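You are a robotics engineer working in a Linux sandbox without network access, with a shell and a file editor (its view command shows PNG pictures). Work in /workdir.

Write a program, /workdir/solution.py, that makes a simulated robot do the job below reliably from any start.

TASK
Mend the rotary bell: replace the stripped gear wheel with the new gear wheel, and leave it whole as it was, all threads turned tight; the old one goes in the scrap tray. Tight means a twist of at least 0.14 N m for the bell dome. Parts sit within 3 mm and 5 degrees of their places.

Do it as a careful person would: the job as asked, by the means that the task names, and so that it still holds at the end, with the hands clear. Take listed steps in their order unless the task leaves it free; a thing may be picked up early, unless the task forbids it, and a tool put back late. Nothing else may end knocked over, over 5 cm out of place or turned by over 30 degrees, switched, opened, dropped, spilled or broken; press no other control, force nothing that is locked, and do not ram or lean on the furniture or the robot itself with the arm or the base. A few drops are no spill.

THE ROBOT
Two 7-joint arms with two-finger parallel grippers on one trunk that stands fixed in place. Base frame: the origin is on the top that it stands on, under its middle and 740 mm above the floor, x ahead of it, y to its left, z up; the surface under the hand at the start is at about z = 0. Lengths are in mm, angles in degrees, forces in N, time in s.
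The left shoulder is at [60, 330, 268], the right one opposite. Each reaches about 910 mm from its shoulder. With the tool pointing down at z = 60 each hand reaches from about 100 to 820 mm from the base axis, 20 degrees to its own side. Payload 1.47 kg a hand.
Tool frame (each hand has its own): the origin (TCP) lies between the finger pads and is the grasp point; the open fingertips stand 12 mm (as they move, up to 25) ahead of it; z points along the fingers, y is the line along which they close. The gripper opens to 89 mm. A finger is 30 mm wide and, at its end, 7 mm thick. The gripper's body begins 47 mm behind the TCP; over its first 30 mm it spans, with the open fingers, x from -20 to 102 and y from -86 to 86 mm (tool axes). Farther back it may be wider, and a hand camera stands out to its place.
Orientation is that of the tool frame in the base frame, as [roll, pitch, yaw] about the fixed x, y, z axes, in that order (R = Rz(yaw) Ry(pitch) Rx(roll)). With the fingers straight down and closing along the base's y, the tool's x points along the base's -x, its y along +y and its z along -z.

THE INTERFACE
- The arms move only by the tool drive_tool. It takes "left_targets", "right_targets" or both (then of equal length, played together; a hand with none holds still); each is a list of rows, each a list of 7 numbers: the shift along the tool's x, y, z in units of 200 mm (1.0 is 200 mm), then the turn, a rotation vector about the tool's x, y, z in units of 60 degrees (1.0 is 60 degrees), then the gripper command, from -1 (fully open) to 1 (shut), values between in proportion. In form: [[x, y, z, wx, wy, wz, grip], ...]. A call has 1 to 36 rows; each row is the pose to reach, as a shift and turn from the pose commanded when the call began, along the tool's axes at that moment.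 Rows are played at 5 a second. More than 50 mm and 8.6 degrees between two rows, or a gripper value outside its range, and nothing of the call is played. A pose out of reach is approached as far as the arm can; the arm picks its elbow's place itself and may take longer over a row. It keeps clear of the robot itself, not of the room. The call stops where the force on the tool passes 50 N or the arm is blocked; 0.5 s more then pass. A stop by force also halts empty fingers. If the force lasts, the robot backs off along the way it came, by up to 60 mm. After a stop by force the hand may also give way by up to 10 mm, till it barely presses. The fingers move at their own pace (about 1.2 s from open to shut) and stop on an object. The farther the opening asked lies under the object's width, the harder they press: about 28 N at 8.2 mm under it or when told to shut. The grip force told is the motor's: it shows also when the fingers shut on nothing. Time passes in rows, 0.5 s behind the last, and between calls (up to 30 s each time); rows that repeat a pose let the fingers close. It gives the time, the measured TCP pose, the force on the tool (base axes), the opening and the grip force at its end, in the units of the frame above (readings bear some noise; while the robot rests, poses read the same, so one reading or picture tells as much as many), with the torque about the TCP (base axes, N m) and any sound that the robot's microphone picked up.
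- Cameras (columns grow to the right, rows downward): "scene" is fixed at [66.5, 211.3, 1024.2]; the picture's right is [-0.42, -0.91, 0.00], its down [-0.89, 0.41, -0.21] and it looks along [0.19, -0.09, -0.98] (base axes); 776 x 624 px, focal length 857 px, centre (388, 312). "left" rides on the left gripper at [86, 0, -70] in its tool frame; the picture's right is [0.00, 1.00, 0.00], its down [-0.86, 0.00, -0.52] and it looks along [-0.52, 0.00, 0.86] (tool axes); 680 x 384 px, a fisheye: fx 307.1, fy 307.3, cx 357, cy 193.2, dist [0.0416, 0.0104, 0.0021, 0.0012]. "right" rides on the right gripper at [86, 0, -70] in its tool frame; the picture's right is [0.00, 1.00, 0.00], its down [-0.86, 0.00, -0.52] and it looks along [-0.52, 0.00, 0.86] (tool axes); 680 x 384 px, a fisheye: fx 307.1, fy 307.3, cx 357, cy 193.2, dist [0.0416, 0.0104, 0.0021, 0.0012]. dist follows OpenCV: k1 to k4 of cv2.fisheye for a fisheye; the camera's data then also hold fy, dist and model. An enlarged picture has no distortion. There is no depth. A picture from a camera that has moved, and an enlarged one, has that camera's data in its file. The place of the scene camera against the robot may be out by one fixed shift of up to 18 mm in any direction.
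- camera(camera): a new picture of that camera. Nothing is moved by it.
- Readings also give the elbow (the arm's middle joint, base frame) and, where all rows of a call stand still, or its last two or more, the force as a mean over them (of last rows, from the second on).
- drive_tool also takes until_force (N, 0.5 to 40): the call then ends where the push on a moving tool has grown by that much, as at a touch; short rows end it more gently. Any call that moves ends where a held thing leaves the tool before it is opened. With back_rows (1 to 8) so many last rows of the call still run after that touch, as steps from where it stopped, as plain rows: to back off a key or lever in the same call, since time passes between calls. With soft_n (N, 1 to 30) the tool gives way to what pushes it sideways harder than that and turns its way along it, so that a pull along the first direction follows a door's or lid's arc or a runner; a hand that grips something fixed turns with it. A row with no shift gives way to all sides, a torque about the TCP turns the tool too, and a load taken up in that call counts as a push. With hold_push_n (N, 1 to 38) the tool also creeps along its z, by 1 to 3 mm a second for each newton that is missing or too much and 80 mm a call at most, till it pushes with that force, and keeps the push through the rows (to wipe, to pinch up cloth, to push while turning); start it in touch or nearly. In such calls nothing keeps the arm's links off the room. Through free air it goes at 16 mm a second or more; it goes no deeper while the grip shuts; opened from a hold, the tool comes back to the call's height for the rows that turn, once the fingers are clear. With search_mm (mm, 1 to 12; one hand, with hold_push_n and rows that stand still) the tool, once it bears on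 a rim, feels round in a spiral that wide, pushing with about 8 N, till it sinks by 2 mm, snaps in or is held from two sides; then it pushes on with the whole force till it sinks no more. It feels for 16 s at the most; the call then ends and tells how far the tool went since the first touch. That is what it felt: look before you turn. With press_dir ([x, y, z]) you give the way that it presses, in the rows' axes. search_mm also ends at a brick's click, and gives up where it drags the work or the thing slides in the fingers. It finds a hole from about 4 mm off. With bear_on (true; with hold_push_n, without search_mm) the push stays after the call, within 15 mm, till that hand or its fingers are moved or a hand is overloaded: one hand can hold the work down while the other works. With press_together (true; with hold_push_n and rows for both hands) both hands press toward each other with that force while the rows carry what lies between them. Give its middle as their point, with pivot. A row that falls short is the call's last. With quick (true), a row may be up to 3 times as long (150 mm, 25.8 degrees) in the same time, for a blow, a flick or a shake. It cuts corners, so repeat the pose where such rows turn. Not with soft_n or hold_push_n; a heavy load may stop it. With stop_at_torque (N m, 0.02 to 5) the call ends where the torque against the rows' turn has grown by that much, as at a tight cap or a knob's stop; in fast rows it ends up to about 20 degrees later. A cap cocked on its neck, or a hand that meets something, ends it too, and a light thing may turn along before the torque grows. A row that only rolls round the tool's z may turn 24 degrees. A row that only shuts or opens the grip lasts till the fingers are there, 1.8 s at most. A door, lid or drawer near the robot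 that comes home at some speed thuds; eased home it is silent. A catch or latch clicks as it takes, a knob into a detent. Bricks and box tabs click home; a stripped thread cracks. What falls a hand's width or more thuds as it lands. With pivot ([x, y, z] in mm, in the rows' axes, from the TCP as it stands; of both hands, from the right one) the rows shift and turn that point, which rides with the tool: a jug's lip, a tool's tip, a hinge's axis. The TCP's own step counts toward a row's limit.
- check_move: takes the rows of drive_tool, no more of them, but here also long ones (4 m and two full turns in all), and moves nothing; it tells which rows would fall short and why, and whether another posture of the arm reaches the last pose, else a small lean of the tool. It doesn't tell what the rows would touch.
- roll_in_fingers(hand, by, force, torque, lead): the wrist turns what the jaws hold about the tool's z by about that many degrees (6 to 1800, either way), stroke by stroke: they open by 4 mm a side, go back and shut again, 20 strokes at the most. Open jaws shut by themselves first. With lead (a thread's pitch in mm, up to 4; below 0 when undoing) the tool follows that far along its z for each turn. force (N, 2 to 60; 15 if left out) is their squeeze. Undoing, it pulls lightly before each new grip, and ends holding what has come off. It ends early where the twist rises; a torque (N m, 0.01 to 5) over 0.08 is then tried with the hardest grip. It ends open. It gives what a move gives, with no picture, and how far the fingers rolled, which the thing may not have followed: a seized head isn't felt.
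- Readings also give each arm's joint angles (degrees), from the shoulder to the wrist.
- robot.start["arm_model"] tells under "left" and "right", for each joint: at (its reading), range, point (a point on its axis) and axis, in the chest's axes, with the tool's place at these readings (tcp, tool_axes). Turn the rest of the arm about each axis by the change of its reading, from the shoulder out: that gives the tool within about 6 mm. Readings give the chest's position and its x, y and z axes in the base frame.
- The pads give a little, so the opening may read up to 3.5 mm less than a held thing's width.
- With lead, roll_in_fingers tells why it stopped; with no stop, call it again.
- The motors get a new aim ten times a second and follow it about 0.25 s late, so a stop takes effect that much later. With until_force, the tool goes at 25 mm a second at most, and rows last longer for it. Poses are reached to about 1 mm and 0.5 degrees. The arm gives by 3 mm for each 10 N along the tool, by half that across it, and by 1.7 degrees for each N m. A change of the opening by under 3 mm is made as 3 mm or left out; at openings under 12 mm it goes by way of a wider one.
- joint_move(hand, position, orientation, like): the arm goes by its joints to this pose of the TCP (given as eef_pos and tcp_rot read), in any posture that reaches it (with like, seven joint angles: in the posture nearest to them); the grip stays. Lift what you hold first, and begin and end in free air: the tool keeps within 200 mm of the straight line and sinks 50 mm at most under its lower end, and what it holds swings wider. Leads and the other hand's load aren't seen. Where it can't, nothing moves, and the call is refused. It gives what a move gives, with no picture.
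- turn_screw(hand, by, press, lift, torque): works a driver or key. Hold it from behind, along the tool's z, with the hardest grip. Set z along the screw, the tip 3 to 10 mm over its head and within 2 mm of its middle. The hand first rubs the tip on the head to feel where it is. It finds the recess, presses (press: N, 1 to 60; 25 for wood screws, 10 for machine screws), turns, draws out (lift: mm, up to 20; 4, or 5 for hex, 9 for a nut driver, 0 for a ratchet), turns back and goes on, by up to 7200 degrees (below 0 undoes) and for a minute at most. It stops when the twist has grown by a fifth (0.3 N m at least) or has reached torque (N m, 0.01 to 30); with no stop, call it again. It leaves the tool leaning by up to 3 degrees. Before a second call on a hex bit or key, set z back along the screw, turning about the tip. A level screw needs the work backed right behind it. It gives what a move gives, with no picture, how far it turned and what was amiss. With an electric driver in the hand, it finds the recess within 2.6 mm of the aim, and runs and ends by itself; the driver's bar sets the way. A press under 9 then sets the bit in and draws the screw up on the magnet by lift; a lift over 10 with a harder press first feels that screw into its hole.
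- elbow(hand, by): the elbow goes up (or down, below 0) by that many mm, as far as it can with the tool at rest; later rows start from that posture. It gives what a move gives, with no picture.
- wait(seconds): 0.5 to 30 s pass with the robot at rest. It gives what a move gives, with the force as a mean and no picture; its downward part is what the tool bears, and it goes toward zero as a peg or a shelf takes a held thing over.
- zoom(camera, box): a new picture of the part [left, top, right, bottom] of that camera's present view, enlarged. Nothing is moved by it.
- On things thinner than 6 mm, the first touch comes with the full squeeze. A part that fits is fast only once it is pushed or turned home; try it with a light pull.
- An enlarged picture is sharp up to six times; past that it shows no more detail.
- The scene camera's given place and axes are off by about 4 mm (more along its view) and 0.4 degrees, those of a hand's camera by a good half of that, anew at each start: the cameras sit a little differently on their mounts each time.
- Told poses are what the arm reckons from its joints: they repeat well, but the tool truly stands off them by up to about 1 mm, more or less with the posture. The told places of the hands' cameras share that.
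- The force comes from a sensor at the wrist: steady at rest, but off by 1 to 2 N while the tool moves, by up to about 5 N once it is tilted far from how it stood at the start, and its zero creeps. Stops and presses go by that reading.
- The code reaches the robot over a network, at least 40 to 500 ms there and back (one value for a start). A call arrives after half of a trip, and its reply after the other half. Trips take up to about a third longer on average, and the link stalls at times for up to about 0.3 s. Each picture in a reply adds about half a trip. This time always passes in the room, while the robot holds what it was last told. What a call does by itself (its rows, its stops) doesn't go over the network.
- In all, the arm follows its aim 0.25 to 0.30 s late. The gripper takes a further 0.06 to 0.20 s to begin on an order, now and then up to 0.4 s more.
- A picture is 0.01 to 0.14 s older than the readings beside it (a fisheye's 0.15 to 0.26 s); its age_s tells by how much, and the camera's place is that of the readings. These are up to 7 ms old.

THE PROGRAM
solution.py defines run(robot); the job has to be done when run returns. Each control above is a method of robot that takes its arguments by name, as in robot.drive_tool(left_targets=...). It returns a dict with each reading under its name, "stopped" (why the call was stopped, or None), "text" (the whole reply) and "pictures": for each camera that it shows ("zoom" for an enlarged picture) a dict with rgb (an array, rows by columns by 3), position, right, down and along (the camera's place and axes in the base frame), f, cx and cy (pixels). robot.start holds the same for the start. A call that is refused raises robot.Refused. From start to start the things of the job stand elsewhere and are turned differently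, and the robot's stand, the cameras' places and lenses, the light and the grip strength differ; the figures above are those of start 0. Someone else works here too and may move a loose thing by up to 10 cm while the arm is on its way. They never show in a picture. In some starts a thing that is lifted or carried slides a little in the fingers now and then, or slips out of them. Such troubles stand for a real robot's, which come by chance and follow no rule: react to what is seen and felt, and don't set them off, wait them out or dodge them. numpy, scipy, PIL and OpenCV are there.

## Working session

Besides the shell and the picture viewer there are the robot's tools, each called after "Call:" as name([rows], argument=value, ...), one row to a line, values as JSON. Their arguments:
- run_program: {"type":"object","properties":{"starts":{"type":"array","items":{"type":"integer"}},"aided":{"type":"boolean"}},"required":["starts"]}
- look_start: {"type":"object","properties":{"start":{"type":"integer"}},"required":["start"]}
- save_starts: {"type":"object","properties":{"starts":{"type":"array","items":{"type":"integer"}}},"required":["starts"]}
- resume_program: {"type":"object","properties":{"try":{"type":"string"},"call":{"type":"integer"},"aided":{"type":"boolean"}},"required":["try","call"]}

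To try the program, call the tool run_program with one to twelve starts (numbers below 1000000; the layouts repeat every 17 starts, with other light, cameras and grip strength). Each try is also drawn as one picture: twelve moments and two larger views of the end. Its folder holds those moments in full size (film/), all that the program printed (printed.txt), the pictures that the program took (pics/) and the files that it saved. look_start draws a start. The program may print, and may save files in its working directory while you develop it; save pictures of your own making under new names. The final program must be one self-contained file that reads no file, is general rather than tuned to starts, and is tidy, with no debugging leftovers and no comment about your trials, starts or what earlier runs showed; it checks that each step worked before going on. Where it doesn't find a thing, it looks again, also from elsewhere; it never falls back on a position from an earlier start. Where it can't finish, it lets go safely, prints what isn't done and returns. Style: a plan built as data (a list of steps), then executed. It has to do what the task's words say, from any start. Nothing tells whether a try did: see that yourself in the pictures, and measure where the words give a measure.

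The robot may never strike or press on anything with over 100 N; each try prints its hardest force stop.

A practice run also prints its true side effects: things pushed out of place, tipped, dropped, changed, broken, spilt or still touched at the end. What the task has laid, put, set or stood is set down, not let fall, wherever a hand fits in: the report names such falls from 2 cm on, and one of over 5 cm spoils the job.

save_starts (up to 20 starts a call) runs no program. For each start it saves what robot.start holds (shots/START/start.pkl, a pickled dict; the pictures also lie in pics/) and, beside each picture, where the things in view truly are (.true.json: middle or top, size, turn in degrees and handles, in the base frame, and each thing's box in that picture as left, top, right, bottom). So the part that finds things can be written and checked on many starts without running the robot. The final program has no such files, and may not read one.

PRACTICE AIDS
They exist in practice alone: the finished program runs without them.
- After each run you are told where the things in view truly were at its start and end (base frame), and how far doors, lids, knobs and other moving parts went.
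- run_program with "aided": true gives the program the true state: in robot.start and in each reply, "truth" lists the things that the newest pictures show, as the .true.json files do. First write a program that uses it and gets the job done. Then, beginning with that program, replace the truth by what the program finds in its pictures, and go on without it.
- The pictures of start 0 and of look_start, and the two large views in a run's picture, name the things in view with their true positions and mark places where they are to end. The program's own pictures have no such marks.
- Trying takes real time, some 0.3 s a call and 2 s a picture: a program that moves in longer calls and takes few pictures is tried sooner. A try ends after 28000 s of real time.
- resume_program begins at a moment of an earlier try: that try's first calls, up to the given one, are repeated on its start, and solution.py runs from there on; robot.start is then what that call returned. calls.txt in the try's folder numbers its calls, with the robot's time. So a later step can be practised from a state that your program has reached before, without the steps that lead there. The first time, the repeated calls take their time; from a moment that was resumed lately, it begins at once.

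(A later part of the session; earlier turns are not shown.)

```bash
cd /workdir; cat dev/src/d_survey.py dev/src/e_arm.py dev/src/f_parts.py
```

```text
# -------------------------------------------------------------- colour survey

CELL = 2.0
MAP_X, MAP_Y = np.arange(-80, 640, CELL), np.arange(-460, 580, CELL)
MAP_POINTS = np.stack(np.meshgrid(MAP_X, MAP_Y, [0.0], indexing="ij"), axis=-1)[:, :, 0]

# Each tint is (log red/green, log blue/green) less that of the table top, and a tolerance.
TINTS = {"table": ((0.0, 0.0), 0.11), "pale": ((0.23, -0.23), 0.125), "wood": ((0.47, -0.59), 0.18),
         "red": ((1.25, -0.22), 0.48), "brass": ((0.44, -1.05), 0.35), "brown": ((0.48, -0.58), 0.2)}


def colours_at(view, points):
    """The picture's colour at each point of an array with rows and columns, as log red/green, blue/green and green."""
    pixels = view.project(points).astype(np.float32)
    rgb = cv2.remap(cv2.GaussianBlur(view.rgb, (0, 0), 0.7), pixels[..., 0], pixels[..., 1], cv2.INTER_LINEAR)
    red, green, blue = np.moveaxis(np.log(rgb + 4), -1, 0)
    return np.stack([red - green, blue - green, green], axis=-1)


def has_tint(colours, tint):
    centre, tolerance = TINTS[tint]
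    return np.linalg.norm(colours[..., :2] - centre, axis=-1) < tolerance


def disc(radius):
    cells = np.arange(-int(radius / CELL), int(radius / CELL) + 1) * CELL
    return (np.hypot(*np.meshgrid(cells, cells)) <= radius).astype(np.uint8)


def bulk(mask, radius):
    """The mask without whatever is too narrow for a disc of this radius."""
    return cv2.morphologyEx(mask.astype(np.uint8), cv2.MORPH_OPEN, disc(radius)) > 0


def share_within(mask, radius):
    """For each cell, the share of the cells within this radius that are in the mask."""
    return cv2.filter2D(mask.astype(np.float32), -1, disc(radius) / disc(radius).sum())


def clearance(mask):
    """For each cell, how far it is to the nearest cell in the mask."""
    return CELL * np.minimum(cv2.distanceTransform((~mask).astype(np.uint8), cv2.DIST_L2, 5), 500)


def map_cell(points):
    cells = np.round((np.asarray(points)[..., :2] - MAP_POINTS[0, 0, :2]) / CELL).astype(int)
    return tuple(np.moveaxis(np.clip(cells, 0, [len(MAP_X) - 1, len(MAP_Y) - 1]), -1, 0))


def map_box(pose, length, width):
    return (np.abs(pose.inverse().apply(MAP_POINTS)[..., :2]) < [length / 2, width / 2]).all(axis=-1)


def map_range(point):
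    return np.linalg.norm(MAP_POINTS[..., :2] - point[:2], axis=-1)


class TopView:
    """A wide view laid flat on the level plane at height z."""

    def __init__(self, view, z):
        points = MAP_POINTS + [0, 0, z]
        local = view.camera.inverse().apply(points)
        self.seen = (view.sees(points) & (local[..., 2] > 0.6 * np.linalg.norm(local, axis=-1))
                     & (local[..., 1] < 0.07 * local[..., 2]))
        colours = colours_at(view, points)
        blueness = (colours[..., 1] - colours[..., 0])[self.seen]
        self.table_colour = np.median(colours[self.seen][blueness >= np.percentile(blueness, 60)], axis=0)
        self.colours = colours - self.table_colour

    def mask(self, tint):
        darkest, brightest = {"table": (-0.7, 0.4), "pale": (-0.1, 2.0)}.get(tint, (-1.6, 1.0))
        brightness = self.colours[..., 2]
        return self.seen & has_tint(self.colours, tint) & (brightness > darkest) & (brightness < brightest)

    def spots(self, tint, radius):
        """The middles of small patches of this tint, the likeliest first; sheets and boxes are left out."""
        mask = self.mask(tint)
        _, labels, sizes, _ = cv2.connectedComponentsWithStats(mask.astype(np.uint8), connectivity=4)
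        large = sizes[labels, cv2.CC_STAT_AREA] * CELL ** 2 > 8 * radius ** 2 + 1200
        mask &= ~(large & bulk(~self.mask("table"), 2 * radius + 6))
        inner, outer = 0.85 * radius, 1.7 * radius + 6
        score = share_within(mask, inner) - np.abs(share_within(mask, outer) * outer ** 2 / radius ** 2 - 1) / 3
        score = cv2.GaussianBlur(score, (0, 0), 0.15 * radius / CELL + 0.5)
        peaks = (score > 0.18) & (score == cv2.dilate(score, disc(2 * radius)))
        return MAP_POINTS[peaks][np.argsort(-score[peaks])]

    def oblong(self, tint, length, width):
        """The pose (x along its length) of a wholly seen patch of this tint and size, or None."""
        mask = bulk(~bulk(~self.mask(tint), 4), 4).astype(np.uint8)
        margin = clearance(~self.seen)
        for contour in cv2.findContours(mask, cv2.RETR_EXTERNAL, cv2.CHAIN_APPROX_NONE)[0]:
            (column, row), sides, angle = cv2.minAreaRect(contour)
            misfit = abs(max(sides) * CELL - length) / length + abs(min(sides) * CELL - width) / width
            if misfit < 0.35 and margin[contour[:, 0, 1], contour[:, 0, 0]].min() > 2 * CELL:
                return upright(MAP_POINTS[round(row), round(column)], 90 * (sides[0] > sides[1]) - angle)
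        return None


# ----------------------------------------------------------------------- arm

WRIST_ZERO = 165.0          # about the hand's yaw when the last joint is at zero


class Mishap(Exception):
    """Something went wrong that another try may put right."""


class Arm:
    """One arm, with a running estimate (aim) of the pose that it is commanded to."""

    def __init__(self, robot, side):
        self.robot, self.side = robot, side
        self.reading = robot.start
        self.aim = self.pose
        self.jaw = self.opening
        self.held_width = None
        self.posture = self.read("joint angles")[:6]

    def read(self, name):
        return np.array(self.reading[f"{self.side}_{name}"], float)

    @property
    def pose(self):
        return Pose(self.read("eef_pos"), Rotation.from_euler("xyz", self.read("tcp_rot"), degrees=True).as_matrix())

    @property
    def yaw(self):
        """The hand's yaw, counted on as the last joint is wound."""
        wound = self.read("joint angles")[6] + WRIST_ZERO
        return wound + wrap(self.aim.yaw + 180 - wound)

    @property
    def contorted(self):
        return np.abs(self.read("joint angles")[:6] - self.posture).max() > 120

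    @property
    def opening(self):
        return float(self.read("opening"))

    @property
    def force(self):
        return self.read("wrist_force")

    @property
    def holds(self):
        """Whether something keeps the fingers from closing as far as they are told to."""
        return self.opening > self.jaw + 2

    @property
    def stopped(self):
        return self.reading["stopped"] or ""

    def row(self, pose):
        step = self.aim.inverse() @ pose
        values = [*(step.p / 200), *(turn_vector(step.R) / 60), np.clip(1 - 2 * self.jaw / 89, -1, 1)]
        return [round(float(value), 6) for value in values]

    def follow(self, path, loaded=False, **options):
        """Plays these poses; under load the arm is meant to stand off its aim."""
        start, goal = self.aim, path[-1]
        self.reading = self.robot.drive_tool(**{f"{self.side}_targets": [self.row(pose) for pose in path]}, **options)
        reached = self.pose
        if "row's line" in self.stopped and np.linalg.norm(goal.p - start.p) > 1:
            way = goal.p - start.p
            self.aim = Pose(start.p + way * np.clip((reached.p - start.p) @ way / (way @ way), 0, 1), reached.R)
        elif self.stopped or "hold_push_n" in options or (not loaded and np.linalg.norm(reached.p - goal.p) > 4):
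            self.aim = reached
        else:
            trust = 0.0 if loaded else 0.6
            self.aim = Pose(goal.p + trust * (reached.p - goal.p),
                            turn(*(trust * turn_vector(reached.R @ goal.R.T))) @ goal.R)
        if self.held_width and self.opening < self.held_width - 4:
            self.held_width = None
            raise Mishap("the part slipped out of the fingers")

    def drive(self, goal, step=40.0, settle=1, **options):
        """A straight move that may end early, at a touch."""
        start = self.aim
        shift, twist = goal.p - start.p, turn_vector(goal.R @ start.R.T)
        count = min(36 - settle, max(1, math.ceil(max(np.linalg.norm(shift) / step, np.linalg.norm(twist) / 8))))
        path = [Pose(start.p + share * shift, turn(*(share * twist)) @ start.R)
                for share in np.arange(1, count + 1) / count]
        self.follow(path + [goal] * settle, **options)

    def move(self, goal, step=40.0, **options):
        """A straight move that has to arrive."""
        for _ in range(3):
            self.drive(goal, step, **options)
            if np.linalg.norm(self.pose.p - goal.p) < 3 and "left the tool" not in self.stopped:
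                return
            if "force" in self.stopped or "blocked" in self.stopped:
                break
        raise Mishap(f"the hand did not get to {np.round(goal.p)}: {self.stopped or 'out of reach'}")

    def centre_on(self, goal, tolerance=0.45):
        """Corrects what a move has left over."""
        for _ in range(3):
            if np.linalg.norm(self.pose.p - goal.p) < tolerance:
                return
            self.drive(goal)

    def swing(self, yaw):
        """Rolls the hand about its own axis to this yaw."""
        for _ in range(5):
            angle = float(np.clip(yaw - self.yaw, -170, 170))
            if abs(angle) < 8:
                return
            count = math.ceil(abs(angle) / 20)
            self.follow([self.aim @ Pose(R=turn(z=-angle * k / count)) for k in range(1, count + 1)])
        raise Mishap("the wrist did not turn")

    def unwind(self, point, yaw):
        """Goes by the joints to this point, in the posture that the arm began with."""
        self.reading = self.robot.joint_move(hand=self.side, position=list(point), orientation=[180, 0, yaw - 180],
                                             like=[*self.posture.tolist(), yaw - WRIST_ZERO])
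        self.aim = self.pose

    def grip(self, opening):
        self.jaw, self.held_width = opening, None
        self.follow([self.aim], loaded=True)
        if self.read("grasp_force") < 5:
            self.jaw = self.opening

    def screw(self, centre, angle, lead, step, rise=0.0, **options):
        """Turns about the upright through this point, following a thread's lead, offset upward by rise."""
        axis = upright(centre)
        start = axis.inverse() @ self.aim
        turns = np.linspace(0, angle, math.ceil(abs(angle) / step) + 1)
        self.follow([axis @ upright([0, 0, rise + lead * part / 360], part) @ start for part in [*turns, angle]],
                    loaded=True, **options)

    def roll(self, **options):
        self.reading = self.robot.roll_in_fingers(hand=self.side, **options)
        self.aim, self.jaw, self.held_width = self.pose, self.opening, None

    def reaches(self, yaw, point, *poses):
        """Whether the hand can roll to this yaw, go to this point and then through these poses."""
        roll = [0.0, 0.0, float(self.yaw - yaw) / 60]
        row = self.row(hand_pose(point, yaw))
        rows = [[0.0, 0.0, 0.0, *roll, row[6]], [*row[:3], *roll, row[6]], *map(self.row, poses)]
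        return "every row is in reach" in self.robot.check_move(**{f"{self.side}_targets": rows})["text"]

    def drag(self, shift, push):
        """Moves by this level shift while pushing down."""
        path = [self.aim.shifted(share * shift) for share in np.clip(np.linspace(-0.2, 1, 30), 0, 1)]
        self.follow(path, hold_push_n=push, press_dir=(-self.aim.R[2]).tolist())

    def feel_for_hole(self):
        """Lets the held part feel round on a rim till it sinks, then takes the load off."""
        level = self.aim.R
        self.follow([self.aim] * 2, hold_push_n=4, search_mm=3)
        self.drive(Pose(self.pose.p, level), step=3, loaded=True)

    def press(self, floor, limit):
        """Pushes down, yielding sideways, till the TCP is at the floor, something snaps or the push is at the limit.

        Ends without load where the tool got to, and tells whether a snap was heard.
        """
        zero, lean, snapped = self.force, np.zeros(2), False
        level = self.aim.R
        for _ in range(30):
            push = self.force - zero
            if snapped or push[2] > limit or self.pose.p[2] < floor:
                break
            lean += 0.08 * push[:2]
            self.drive(self.aim.shifted([*(0.15 * push[:2] + lean), -1.5]), step=0.8, settle=2, loaded=True)
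            snapped = "snap" in self.reading["text"]
        self.drive(Pose(self.pose.p, level), step=3, loaded=True)
        return snapped or "snap" in self.reading["text"]


# ------------------------------------------------------------ parts and seats

@dataclass(frozen=True)
class Part:
    name: str
    outline: Callable
    tint: str
    radius: float           # of a circle round it
    height: float
    width: float            # between the pads
    spare: float            # how much wider the fingers open to take it
    grip_height: float      # of the TCP above its foot
    period: float           # the turn after which it looks the same; 0 if it is round
    rests: tuple            # the tilts at which it can come to lie, each with the height of its waist then

    @property
    def waist(self):
        """The height at which it is widest."""
        return self.rests[0][1]

    @property
    def inset(self):
        """How deep its waist goes between the pads when a leaning hand is to stand it on the table."""
        return float(np.clip(0.4 * self.radius, 3.7, 7.0))

    def sag(self, tilt):
        """How far it reaches below its waist at this tilt."""
        return float(np.interp(tilt, *zip(*self.rests)))

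    def resting_poses(self, waist, tilt):
        """Its poses at all turns when it lies at this tilt with its waist at this point."""
        level = tilt % 180 == 0
        if self.period == 180:
            yaws, spins = range(0, 180 if level else 360, 4), [0]
        else:
            yaws, spins = [0] if level else range(0, 360, 10), np.unique(np.arange(3) * self.period / 3)
        return [Pose(waist, turn(z=yaw) @ turn(x=tilt) @ turn(z=spin)) @ Pose([0, 0, -self.waist])
                for yaw in yaws for spin in spins]


DOME = Part("bell dome", dome_outline, "pale", 29, 28, 58, 17, 24.0, 0,
            ((0, 5), (20, 14.5), (40, 22.5), (62, 28), (180, 23)))
COLLAR = Part("retaining collar", collar_outline, "red", 6, 8, 12, 14, 26.8, 0, ((0, 4), (90, 6)))
STRIKER = Part("striker", striker_outline, "brass", 22.5, 18, 16, 12, 36.5, 180,
               ((0, 13.5), (73, 8.2), (90, 8), (180, 4)))
OLD_GEAR, NEW_GEAR = (Part(name, gear_outline, tint, 10.4, 11, 20, 11, 30.7, TOOTH_PITCH,
                           ((0, 8), (48, 8.5), (90, 9.5), (132, 9), (180, 3)))
                      for name, tint in (("stripped gear wheel", "brown"), ("new gear wheel", "pale")))


@dataclass(frozen=True)
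class Seat:
    name: str
    on: str                 # "bell", "board", "tray" or "table"
    height: float           # of the part's foot when it is home
    lead: float = 0.0       # how far above that the part meets the post, pin or peg
    play: float = 1.3       # how much higher it may be let go


TABLE = Seat("table", "table", 0.0)
TRAY = Seat("scrap tray", "tray", 4.0)
MIDDLE_PEG = Seat("middle peg", "board", BOARD_TOP, PEGS["middle peg"][1], play=2.0)
TALL_PEG = Seat("tall peg", "board", BOARD_TOP, PEGS["tall peg"][1], play=2.0)
PIN = Seat("gear pin", "bell", 54.8, 11.0)
POST_FOOT = Seat("foot of the post", "bell", 55.0, POST_TOP - 55.0)
POST_GROOVE = Seat("groove of the post", "bell", 71.0, POST_TOP - 71.0, play=3.0)
THREAD = Seat("thread of the post", "bell", 60.0, 5.0, play=3.2)
ASTRAY = Seat("unknown place", "table", 0.0, POST_FOOT.lead)

# The things as blocks (x, y, length and width or radius, height), each laid over those before it.
BOARD_SIZE, TRAY_SIZE, STAND_SIZE = (140, 60), (110, 80), (126, 60)
BOARD_BLOCKS = [(0, 0, BOARD_SIZE, BOARD_TOP), *((x, 0, 3, BOARD_TOP + height) for x, height in PEGS.values())]
TRAY_BLOCKS = [(0, 0, TRAY_SIZE, 26), (0, 0, (100, 70), TRAY.height)]
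BELL_BLOCKS = [(0, 0, STAND_SIZE, 8), (0, 0, (142, 24), 48), (0, 0, (102, 34), 51), (-22, -33, 7, 61),
               (0, 0, 26.5, 58), (0, 0, 24, 55), (14.6, 0, 2, 66), (0, 0, 3, POST_TOP)]

CRUISE = 142.0              # TCP height at which any held part clears the bell
SURVEY_HEIGHT = 320.0
LOOKOUTS = [(290.0, y, SURVEY_HEIGHT) for y in (320.0, 180.0, 40.0, -100.0, -240.0)]
MORE_LOOKOUTS = [(x, y, 280) for x, ys in ((340, (420, 250, 110, -30, -170)), (210, (-160, 30))) for y in ys]
USUAL_YAW = 90.0
YAWS = range(0, 316, 15)    # what the wrist can be rolled to
STEEPEST_LEAN = 62.0        # at which the wrist still clears the table
BACKWARD_LEAN = -26.0       # at which the camera does
STANDING = 10.0             # the tilt up to which a part counts as upright
UPSIDE_DOWN = 160.0
SHOULDER = np.array([60.0, 330.0, 268.0])
GOOD_FIT = 0.4
SURE_FIT = 0.5
THREAD_PITCH = 0.8
STROKE_START, STROKE_END, STROKE = 20.0, 270.0, 240.0   # yaws and turn of the wrist at the dome
TIGHT = 0.2
TRIES = 5


def in_work_area(point):
    return -50 < point[0] < 540 and -360 < point[1] < 540 and distance(point, SHOULDER) > 120


# ---------------------------------------------------------- room for the hand

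@lru_cache
def hand_envelope(opening):
    """Points on the fingers, their links, the gripper body, the camera and the wrist, in the tool frame."""
    half = opening / 2
    slabs = [(-15, 15, half, half + 9, (fingertip_lead(opening), 8)), (-15, 15, half, half + 25, (-5, -25)),
             (-20, 20, 0, half + 42, (-47, -60)), (20, 102, 0, 20, (-47, -60, -77, -100)),
             (-40, 40, 0, 55, (-77, -100)), (-45, 45, 0, 45, (-125, -150, -175)),
             (-118, 118, 0, 55, (-205, -225, -255, -285)), (-70, 70, 0, 125, (-205, -235, -265))]
    return np.array([[x, y * side, z] for back, front, inner, outer, levels in slabs for z in levels
                     for x in np.linspace(back, front, math.ceil((front - back) / 6) + 1)
                     for y in np.linspace(inner, outer, math.ceil((outer - inner) / 6) + 1) for side in (-1, 1)])


class Room:
    """Tells from a map of heights how well the hand fits in."""

    def __init__(self, heights):
        self.heights = heights
        self.margins = [(cv2.dilate(heights + np.sign(heights) * (margin - 2) / 2, disc(margin)), weight)
                        for margin, weight in ((2, 1), (6, 0.2), (12, 0.04), (24, 0.005))]

    def crowding(self, tool, opening):
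        """About how deep the hand at this pose would cut into things, and a little for passing close by."""
        points = tool.apply(hand_envelope(round(opening)))
        cells = map_cell(points)
        return sum(weight * max(0.0, (heights[cells] - points[:, 2]).max()) for heights, weight in self.margins)


@dataclass(eq=False)
class Grip:
    """One way for the hand to be at a part."""
    cost: float
    yaw: float
    tool: Pose
    lay_lean: float = 0.0   # how to lean the hand to lay the part down again


def corner_pose(part, waist, yaw, lean, floor, corner=1):
    """The tool's pose, clear of the floor, that has a part's waist just inside the pads' back (1) or front corner."""
    lead, inset = fingertip_lead(2 * part.radius), part.inset
    tool = hand_pose(waist, yaw, lean) @ Pose([corner * (15 - inset), 0, inset - lead])
    lowest = tool.apply([[-15, 0, lead], [15, 0, lead]])[:, 2].min()
    return tool.raised(max(0.0, floor + 0.8 - lowest))
```

```bash
cd /workdir; cat dev/src/g_workshop.py dev/src/i_plan.py
```

```text
# -------------------------------------------------------------- what is where

class Workshop:
    """The working arm, its camera and all that has been found."""

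    def __init__(self, robot):
        self.robot = robot
        self.arm = Arm(robot, "left")
        self.correction = Pose()
        self.lens = self.wide_view()
        self.free = np.zeros(MAP_POINTS.shape[:2], bool)
        self.bell = self.board = self.tray = self.table_colour = None
        self.work_yaw = USUAL_YAW
        self.places = {}        # where each part was last seen or left
        self.seats = {}         # what it sat on then
        self.homes = {seat: upright([14.5 * (seat is PIN), 0, seat.height])     # in the bell's frame
                      for seat in (PIN, POST_FOOT, POST_GROOVE, THREAD)}
        self.missed = []        # tool poses at which the fingers got nothing
        self.held = self.grasp = None

    def home(self, seat):
        """The pose of a part that sits on this seat of the bell."""
        return self.bell @ self.homes[seat]

    # pictures

    def wide_view(self):
        picture = self.robot.camera(camera="left")["pictures"]["left"]
        return View(picture, self.correction, self.arm.opening)

    def close_view(self, point, radius):
        camera = self.arm.pose @ CAMERA_MOUNT @ self.correction
        size = np.array(self.lens.rgb.shape[1::-1])
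        half = int(np.clip(self.lens.focal[0] * radius / np.linalg.norm(point - camera.p), 57, size[1] // 2 - 1))
        middle = np.clip(np.round(self.lens.project(point, camera)), half, size - half)
        box = [int(value) for value in (*(middle - half), *(middle + half))]
        picture = self.robot.zoom(camera="left", box=box)["pictures"]["zoom"]
        return View(picture, self.correction, self.arm.opening)

    def sight(self, part, expected, span, any_yaw=False, depth=0):
        """The part's pose if it stands upright within this span and depth of the expected one, else None."""
        view = self.close_view(expected.p + [0, 0, part.height / 2], part.radius + span + 4)
        if part is STRIKER:
            spins = np.arange(-90, 90, 3.0) if any_yaw else np.arange(-9, 10, 3.0)
        else:
            spins = np.arange(-3, 3) * part.period / 6 if part.period else [0]
        ray = (expected.p - view.camera.p) / (expected.p - view.camera.p)[2]
        poses = [upright(expected.p + rise * ray, expected.yaw + spin)
                 for spin in spins for rise in np.arange(-depth, depth + 1, 3)]
        fit = match(view, part.outline, poses, (span, span, 0), (9, 9, 0.5 + depth, 0, 0, 20 * bool(part.period)),
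                    step=0.4 + span / 60)
        if fit.score < GOOD_FIT:
            return None
        return fit.pose.shifted(ray * (expected.p - fit.pose.p)[2]) if depth else fit.pose

    def sight_on_seat(self, part, target):
        """The part's pose, with its height and tilt, if it is at or just over its place on a post, pin or peg."""
        view = self.close_view(target.p + [0, 0, part.height / 2], part.radius + 8)
        spins = np.arange(-2, 3) * min(part.period / 5, 3.0) if part.period else [0]
        fit = match(view, part.outline, [target.spun(spin).raised(rise) for spin in spins for rise in (0, 2, 4)],
                    (3, 3, 0), (0.6, 0.6, 3, 3, 3, 20 * bool(part.period)), step=0.4, expected=target)
        return fit.pose if fit.score > GOOD_FIT else None

    def sight_in_hand(self):
        """Renews where the held part sits between the fingers, which centre it."""
        part = self.held
        centred = self.grasp.shifted([0, -self.grasp.apply([0, 0, part.waist])[1], 0])
        view = self.close_view((self.arm.pose @ centred).apply([0, 0, part.height / 2]), part.radius + 10)
        expected, axes = view.tool @ centred, view.tool.R
        spins = np.arange(-2, 3) * min(part.period / 5, 4.0) if part.period else [0]
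        turning = 20 * bool(part.period)
        fits = []
        for span, leans in ((3, [0]), (9, np.arange(-24, 25, 8))):
            poses = [Pose(expected.p, turn(*(lean * axes[:, 1])) @ expected.R @ turn(z=spin))
                     for lean in leans for spin in spins]
            fits.append(match(view, part.outline, poses, (span, 0.8, span), (5, 0.5, 5, 0.3, 8, turning), 0.4, axes))
            if fits[-1].score > GOOD_FIT + 0.15:
                break
        fit = max(fits, key=lambda fit: fit.score)
        if fit.score < GOOD_FIT:
            raise Mishap(f"the {part.name} is not seen in the fingers")
        level = Pose(fit.pose.p, axes @ np.diag([-1.0, 1.0, -1.0]))
        seen = level.inverse() @ fit.pose
        if part is DOME and seen.tilt < 3.5:
            fit = refine([view], part.outline, level @ upright([0, 0, 0], seen.yaw), (5, 0.5, 5, 0, 0, 0), axes)
        self.grasp = view.tool.inverse() @ fit.pose

    def sight_bell(self):
        """The opened bell's pose as it appears from here."""
        view = self.close_view(self.bell.p + [0, 0, 65], 32)
        fit = match(view, base_outline, [self.bell], (2, 2, 0), (1.5, 1.5, 0, 0, 0, 0), step=0.4)
        return fit.pose if fit.score > GOOD_FIT else self.bell

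    def sight_board(self, point, radius, span):
        """Renews the board's pose; tells whether it is still about where it was."""
        view = self.close_view(point, radius)
        spins = [0] if span < 5 else [half + spin for half in (0, 180) for spin in (-3, -1.5, 0, 1.5, 3)]
        fit = match(view, board_outline, [self.board.spun(spin) for spin in spins], (span, span, 0),
                    (span, span, 0.6, 0, 0, span / 3), step=0.4 + span / 25)
        if fit.score > GOOD_FIT:
            self.board = fit.pose
        return fit.score > GOOD_FIT

    # the map

    def note_surface(self, view):
        """Adds a wide view to the map of the table; gives the board and the tray where it shows them."""
        top = TopView(view, 0)
        self.table_colour = top.table_colour
        self.free |= top.mask("table")
        board, tray = TopView(view, BOARD_TOP).oblong("wood", *BOARD_SIZE), TopView(view, 24).oblong("red", *TRAY_SIZE)
        self.board, self.tray = board or self.board, tray or self.tray
        return board, tray

    def tall(self):
        """The cells that are under or behind something large and unknown, or that have not been seen."""
        known = map_box(self.tray, 150, 120) | map_box(self.board, 160, 80) | (map_range(self.bell.p) < 120)
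        return bulk(~self.free & ~known, 16)

    def headway(self, point):
        """How far this point is from anything that may be tall."""
        return clearance(self.tall())[map_cell(point)]

    def relief(self):
        """How high the bell, the board and the tray stand on each cell of the map."""
        heights = np.zeros(self.free.shape, np.float32)
        for pose, blocks in ((self.board, BOARD_BLOCKS), (self.tray, TRAY_BLOCKS), (self.bell, BELL_BLOCKS)):
            for x, y, size, height in blocks:
                middle = pose @ Pose([x, y, 0])
                heights[map_range(middle.p) < size if np.isscalar(size) else map_box(middle, *size)] = height
        return heights

    def floor(self, point):
        """The height of what lies under this point."""
        return float(np.median(self.relief()[map_range(point) < 9]))

    def room(self, part):
        """The room that the hand has when it handles this part."""
        relief, tall = self.relief(), self.tall()
        accounted = (clearance(relief > 0) < 20) | (map_range(self.places[part].p) < part.radius + part.height + 6)
        heights = np.select([tall, self.free | accounted], [np.minimum(30 + 4 * clearance(~tall), 200), 0], 30)
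        for other, pose in self.places.items():
            if other is not part:
                cells = map_box(upright(pose.p, pose.yaw), 2 * other.radius, other.width)
                heights[cells] = pose.p[2] + other.height
        return Room(np.maximum(heights, relief).astype(np.float32))

    def roomiest(self, part, grips, opening):
        """Of these grips, the one in reach that has most room and has not come to nothing before."""
        room = self.room(part)

        def cost(grip):
            misses = sum(distance(tool.p, grip.tool.p) < 4 and np.trace(tool.R.T @ grip.tool.R) > 2.9
                         for tool in self.missed)
            return grip.cost + room.crowding(grip.tool, opening) + 5 * misses

        for grip in sorted((grip for grip in grips if grip.yaw <= YAWS[-1]), key=cost)[:60]:
            above = grip.tool.at_height(CRUISE)
            if self.arm.reaches(grip.yaw, above.p, above, grip.tool):
                return grip
        raise Mishap(f"the hand cannot reach the place for the {part.name}")

    def upright_grips(self, part, pose, sidesteps=(0,)):
        """The grips from above on a part at this pose, with its axis so far off the middle of the pads."""
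        yaws = [pose.yaw % 180, pose.yaw % 180 + 180] if part is STRIKER else YAWS
        return [Grip(abs(yaw - self.work_yaw) / 400 + abs(step) / 20, yaw,
                     hand_pose(pose.p + [0, 0, part.grip_height] + step * heading(yaw), yaw))
                for yaw in yaws for step in sidesteps]

    def best_yaw(self, part, pose):
        return self.roomiest(part, self.upright_grips(part, pose), part.width + part.spare).yaw

    def free_spot(self, part, lean=0.0):
        """A clear place for this part on the table near the bell, and a yaw at which the hand can lean over it."""
        space = clearance((self.room(part).heights > 0) | ~self.free)
        merit = np.minimum(space, part.radius + 60) - 0.05 * map_range(self.bell.p)
        merit[(map_range(SHOULDER) < 225) | (MAP_POINTS[..., 0] < 170) | (self.headway(MAP_POINTS) < 95)] -= 100
        points, merits = MAP_POINTS[::10, ::10].reshape(-1, 3), merit[::10, ::10].ravel()
        spots = {Grip(-merits[index] / 20, yaw, corner_pose(part, points[index], yaw, lean, 0)): points[index]
                 for index in np.argsort(-merits)[:150] for yaw in (YAWS[::3] if lean else [self.work_yaw])}
        grip = self.roomiest(part, spots, 2 * part.radius + 12)
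        return spots[grip], grip.yaw

    # getting about

    def rise(self):
        """Takes the hand straight up over everything, and sets it upright and the arm to rights."""
        arm = self.arm
        if arm.aim.p[2] < CRUISE - 5:
            arm.move(arm.aim.at_height(CRUISE), step=20)
        if arm.aim.tilt < 175:
            arm.drive(hand_pose(arm.aim.p, arm.yaw))
        if arm.contorted:
            arm.drive(arm.aim.at_height(SURVEY_HEIGHT))
            arm.unwind(LOOKOUTS[1], USUAL_YAW)

    def travel(self, point, yaw, height=CRUISE):
        """Goes over this point, feeling its way near tall things; the hand is swung only over the bell."""
        arm = self.arm
        if arm.aim.p[2] < min(height, CRUISE) - 5 or arm.aim.tilt < 175:
            self.rise()
        if abs(yaw - arm.yaw) > 30:
            if self.bell and arm.aim.p[2] < SURVEY_HEIGHT - 10 and distance(arm.aim.p, self.bell.p) > 20:
                arm.move(hand_pose([*self.bell.p[:2], arm.aim.p[2]], arm.yaw))
            arm.swing(yaw)
        guard = {"until_force": 6} if height < 250 and self.headway(point) < 70 else {}
        arm.move(hand_pose([*point[:2], height], yaw), settle=2, **guard)

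    def stations(self, near=None):
        """Goes to one lookout after another and gives the wide view from each."""
        lookouts = LOOKOUTS
        if near is not None:
            lookouts = [(np.clip(near[0], 270, 340), np.clip(near[1] - 10, -240, 430), 260),
                        *sorted(LOOKOUTS, key=lambda lookout: abs(lookout[1] + 50 - near[1]))]
        for x, y, z in lookouts + MORE_LOOKOUTS:
            self.travel((x, y), USUAL_YAW, z)
            yield self.wide_view()

    # searching

    def spots(self, part, view, floor):
        """The places at this height where a wide view shows a patch of the part's tint and size."""
        points = TopView(view, floor + 0.7 * part.height).spots(part.tint, 0.9 * min(part.radius, part.width * 0.7))
        return [point + [0, 0, floor] for point in points if in_work_area(point)]

    def is_other_part(self, part, point, reach):
        return any(distance(pose.p, point) < reach and abs(pose.p[2] - point[2]) < reach
                   for other, pose in self.places.items() if other is not part)

    def inspect(self, part, point, span):
        """Looks from three sides for the part, however it lies, within this span; gives a likeness and a pose."""
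        room, views = self.room(part), []
        point = np.array([*point[:2], self.floor(point)])
        for offset in ((0, 50), (-90, 0), (90, 0), (0, -45), (-60, 60), (60, 60), (-70, -45), (70, -45)):
            lookout = hand_pose([*(point[:2] + offset), CRUISE], USUAL_YAW)
            if (len(views) < 3 and self.headway(lookout.p) > 30 and room.crowding(lookout, 60) < 2
                    and self.arm.reaches(USUAL_YAW, lookout.p)):
                self.travel(lookout.p, USUAL_YAW)
                views.append(self.close_view(point + [0, 0, part.height / 2 + 4], part.radius + span + 8))
        if len(views) < 2:
            raise Mishap("there is no room to look")
        return max(((self.likeness(part, fit, views), fit.pose)
                    for fit in match_resting(views, part, point, span, point[2] > 40)), key=itemgetter(0))

    def likeness(self, part, fit, views):
        """A fit's score, more if it stands out by the part's tint, and 0 if it cannot be the part."""
        waist = fit.pose.apply([0, 0, part.waist])
        rims = [(view, fit.pose.apply(view.edges(part.outline, fit.pose)[0]) - waist) for view in views]
        rims = [(view, rim[None]) for view, rim in rims if len(rim)]
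        if not rims or not 0 < waist[2] < POST_TOP + 10 or self.is_other_part(part, fit.pose.p, 5):
            return 0.0
        inside, outside = (
            np.mean([has_tint(colours_at(view, waist + scale * rim) - self.table_colour, part.tint).mean()
                     for view, rim in rims]) for scale in (0.7, 1.6))
        return fit.score + 0.2 * max(inside - outside, 0) if inside > 0.3 else 0.0

    def likely_places(self, part):
        """Gives one place after another where a part that went astray may lie, each with a span."""
        last = self.places[part].p
        yield last, 14
        tried = []
        for view in self.stations(last):
            self.note_surface(view)
            to_bell = clearance(self.relief() > 40)
            for point in [point for point in self.spots(part, view, 0.0) if self.headway(point) > 0][:5]:
                behind_bell = to_bell[map_cell(point + (view.camera.p - point) * 35 / view.camera.p[2])] < 6
                if not (behind_bell or self.is_other_part(part, point, 14)
                        or any(distance(point, old) < 12 for old in tried)):
                    tried.append(point)
                    yield point, 12
        yield self.bell.p, 22
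        for thing, tiles in ((self.bell, [(x, y) for x in (-45, 0, 45) for y in (-32, 32)]),
                             (self.board, [(x, 0) for x in (-48, 0, 48)]), (self.tray, [(-24, 0), (24, 0)])):
            for x, y in tiles:
                yield thing.apply([x, y, 0]), 26

    def search(self, part):
        """Finds a part that is not where it should be."""
        self.rise()
        self.arm.grip(60)
        likeness, pose = GOOD_FIT - 0.03, None
        for point, span in self.likely_places(part):
            with suppress(Mishap):
                likeness, pose = max((likeness, pose), self.inspect(part, point, span), key=itemgetter(0))
            if likeness > SURE_FIT:
                break
        if not pose:
            raise Mishap(f"the {part.name} is nowhere to be seen")
        self.places[part], self.seats[part] = pose, ASTRAY


def match_resting(views, part, point, span, in_bell):
    """Gives the best fit for each way that a part may lie; in the bell it may lie on top of other things."""
    for tilt, sag in part.rests:
        heights = np.arange(3, 22, min(8, 110 / part.radius)) if in_bell else [sag]
        poses = [pose for height in heights for pose in part.resting_poses(point + [0, 0, height], tilt)]
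        yield match_in_views(views, part.outline, poses, span + abs(part.height / 2 - part.waist))


# ----------------------------------------------------------------------- plan

@dataclass(frozen=True)
class Step:
    words: str
    action: Callable
    arguments: tuple = ()
    needed: bool = True     # whether the later steps depend on it


PLAN = [
    Step("take the right hand out of the way", clear_idle_arm),
    Step("find the things", survey),
    Step("measure the bell", measure_dome),
    Step("unscrew the dome and set it aside", set_aside, (DOME,)),
    Step("measure the opened bell", measure_works),
    Step("put the collar on its peg", put_on, (COLLAR, MIDDLE_PEG)),
    Step("put the striker on its peg", put_on, (STRIKER, TALL_PEG)),
    Step("measure the gear's pin", measure_pin),
    Step("put the stripped gear wheel in the scrap tray", scrap, (OLD_GEAR,), needed=False),
    Step("fit the new gear wheel", put_on, (NEW_GEAR, PIN)),
    Step("put the striker back", put_on, (STRIKER, POST_FOOT)),
    Step("put the collar back", put_on, (COLLAR, POST_GROOVE)),
    Step("snap the collar home", snap_collar),
    Step("start the dome on its thread", close_bell),
    Step("turn the dome tight", tighten_dome),
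    Step("take the hand clear", stand_clear),
]


def attempt(shop, step):
    """Carries out one step of the plan, letting go and trying again after a mishap; tells whether it was done."""
    troubles = (Mishap, shop.robot.Refused, np.linalg.LinAlgError)
    for _ in range(TRIES):
        try:
            step.action(shop, *step.arguments)
            return True
        except troubles as trouble:
            print(f"{step.words}: {trouble}")
        with suppress(*troubles):
            let_go(shop)
    return False


def run(robot):
    shop, undone = Workshop(robot), []
    for step in PLAN:
        if any(earlier.needed for earlier in undone) or not attempt(shop, step):
            undone.append(step)
    print("Not done: " + "; ".join(step.words for step in undone) if undone else "The bell is mended.")
```

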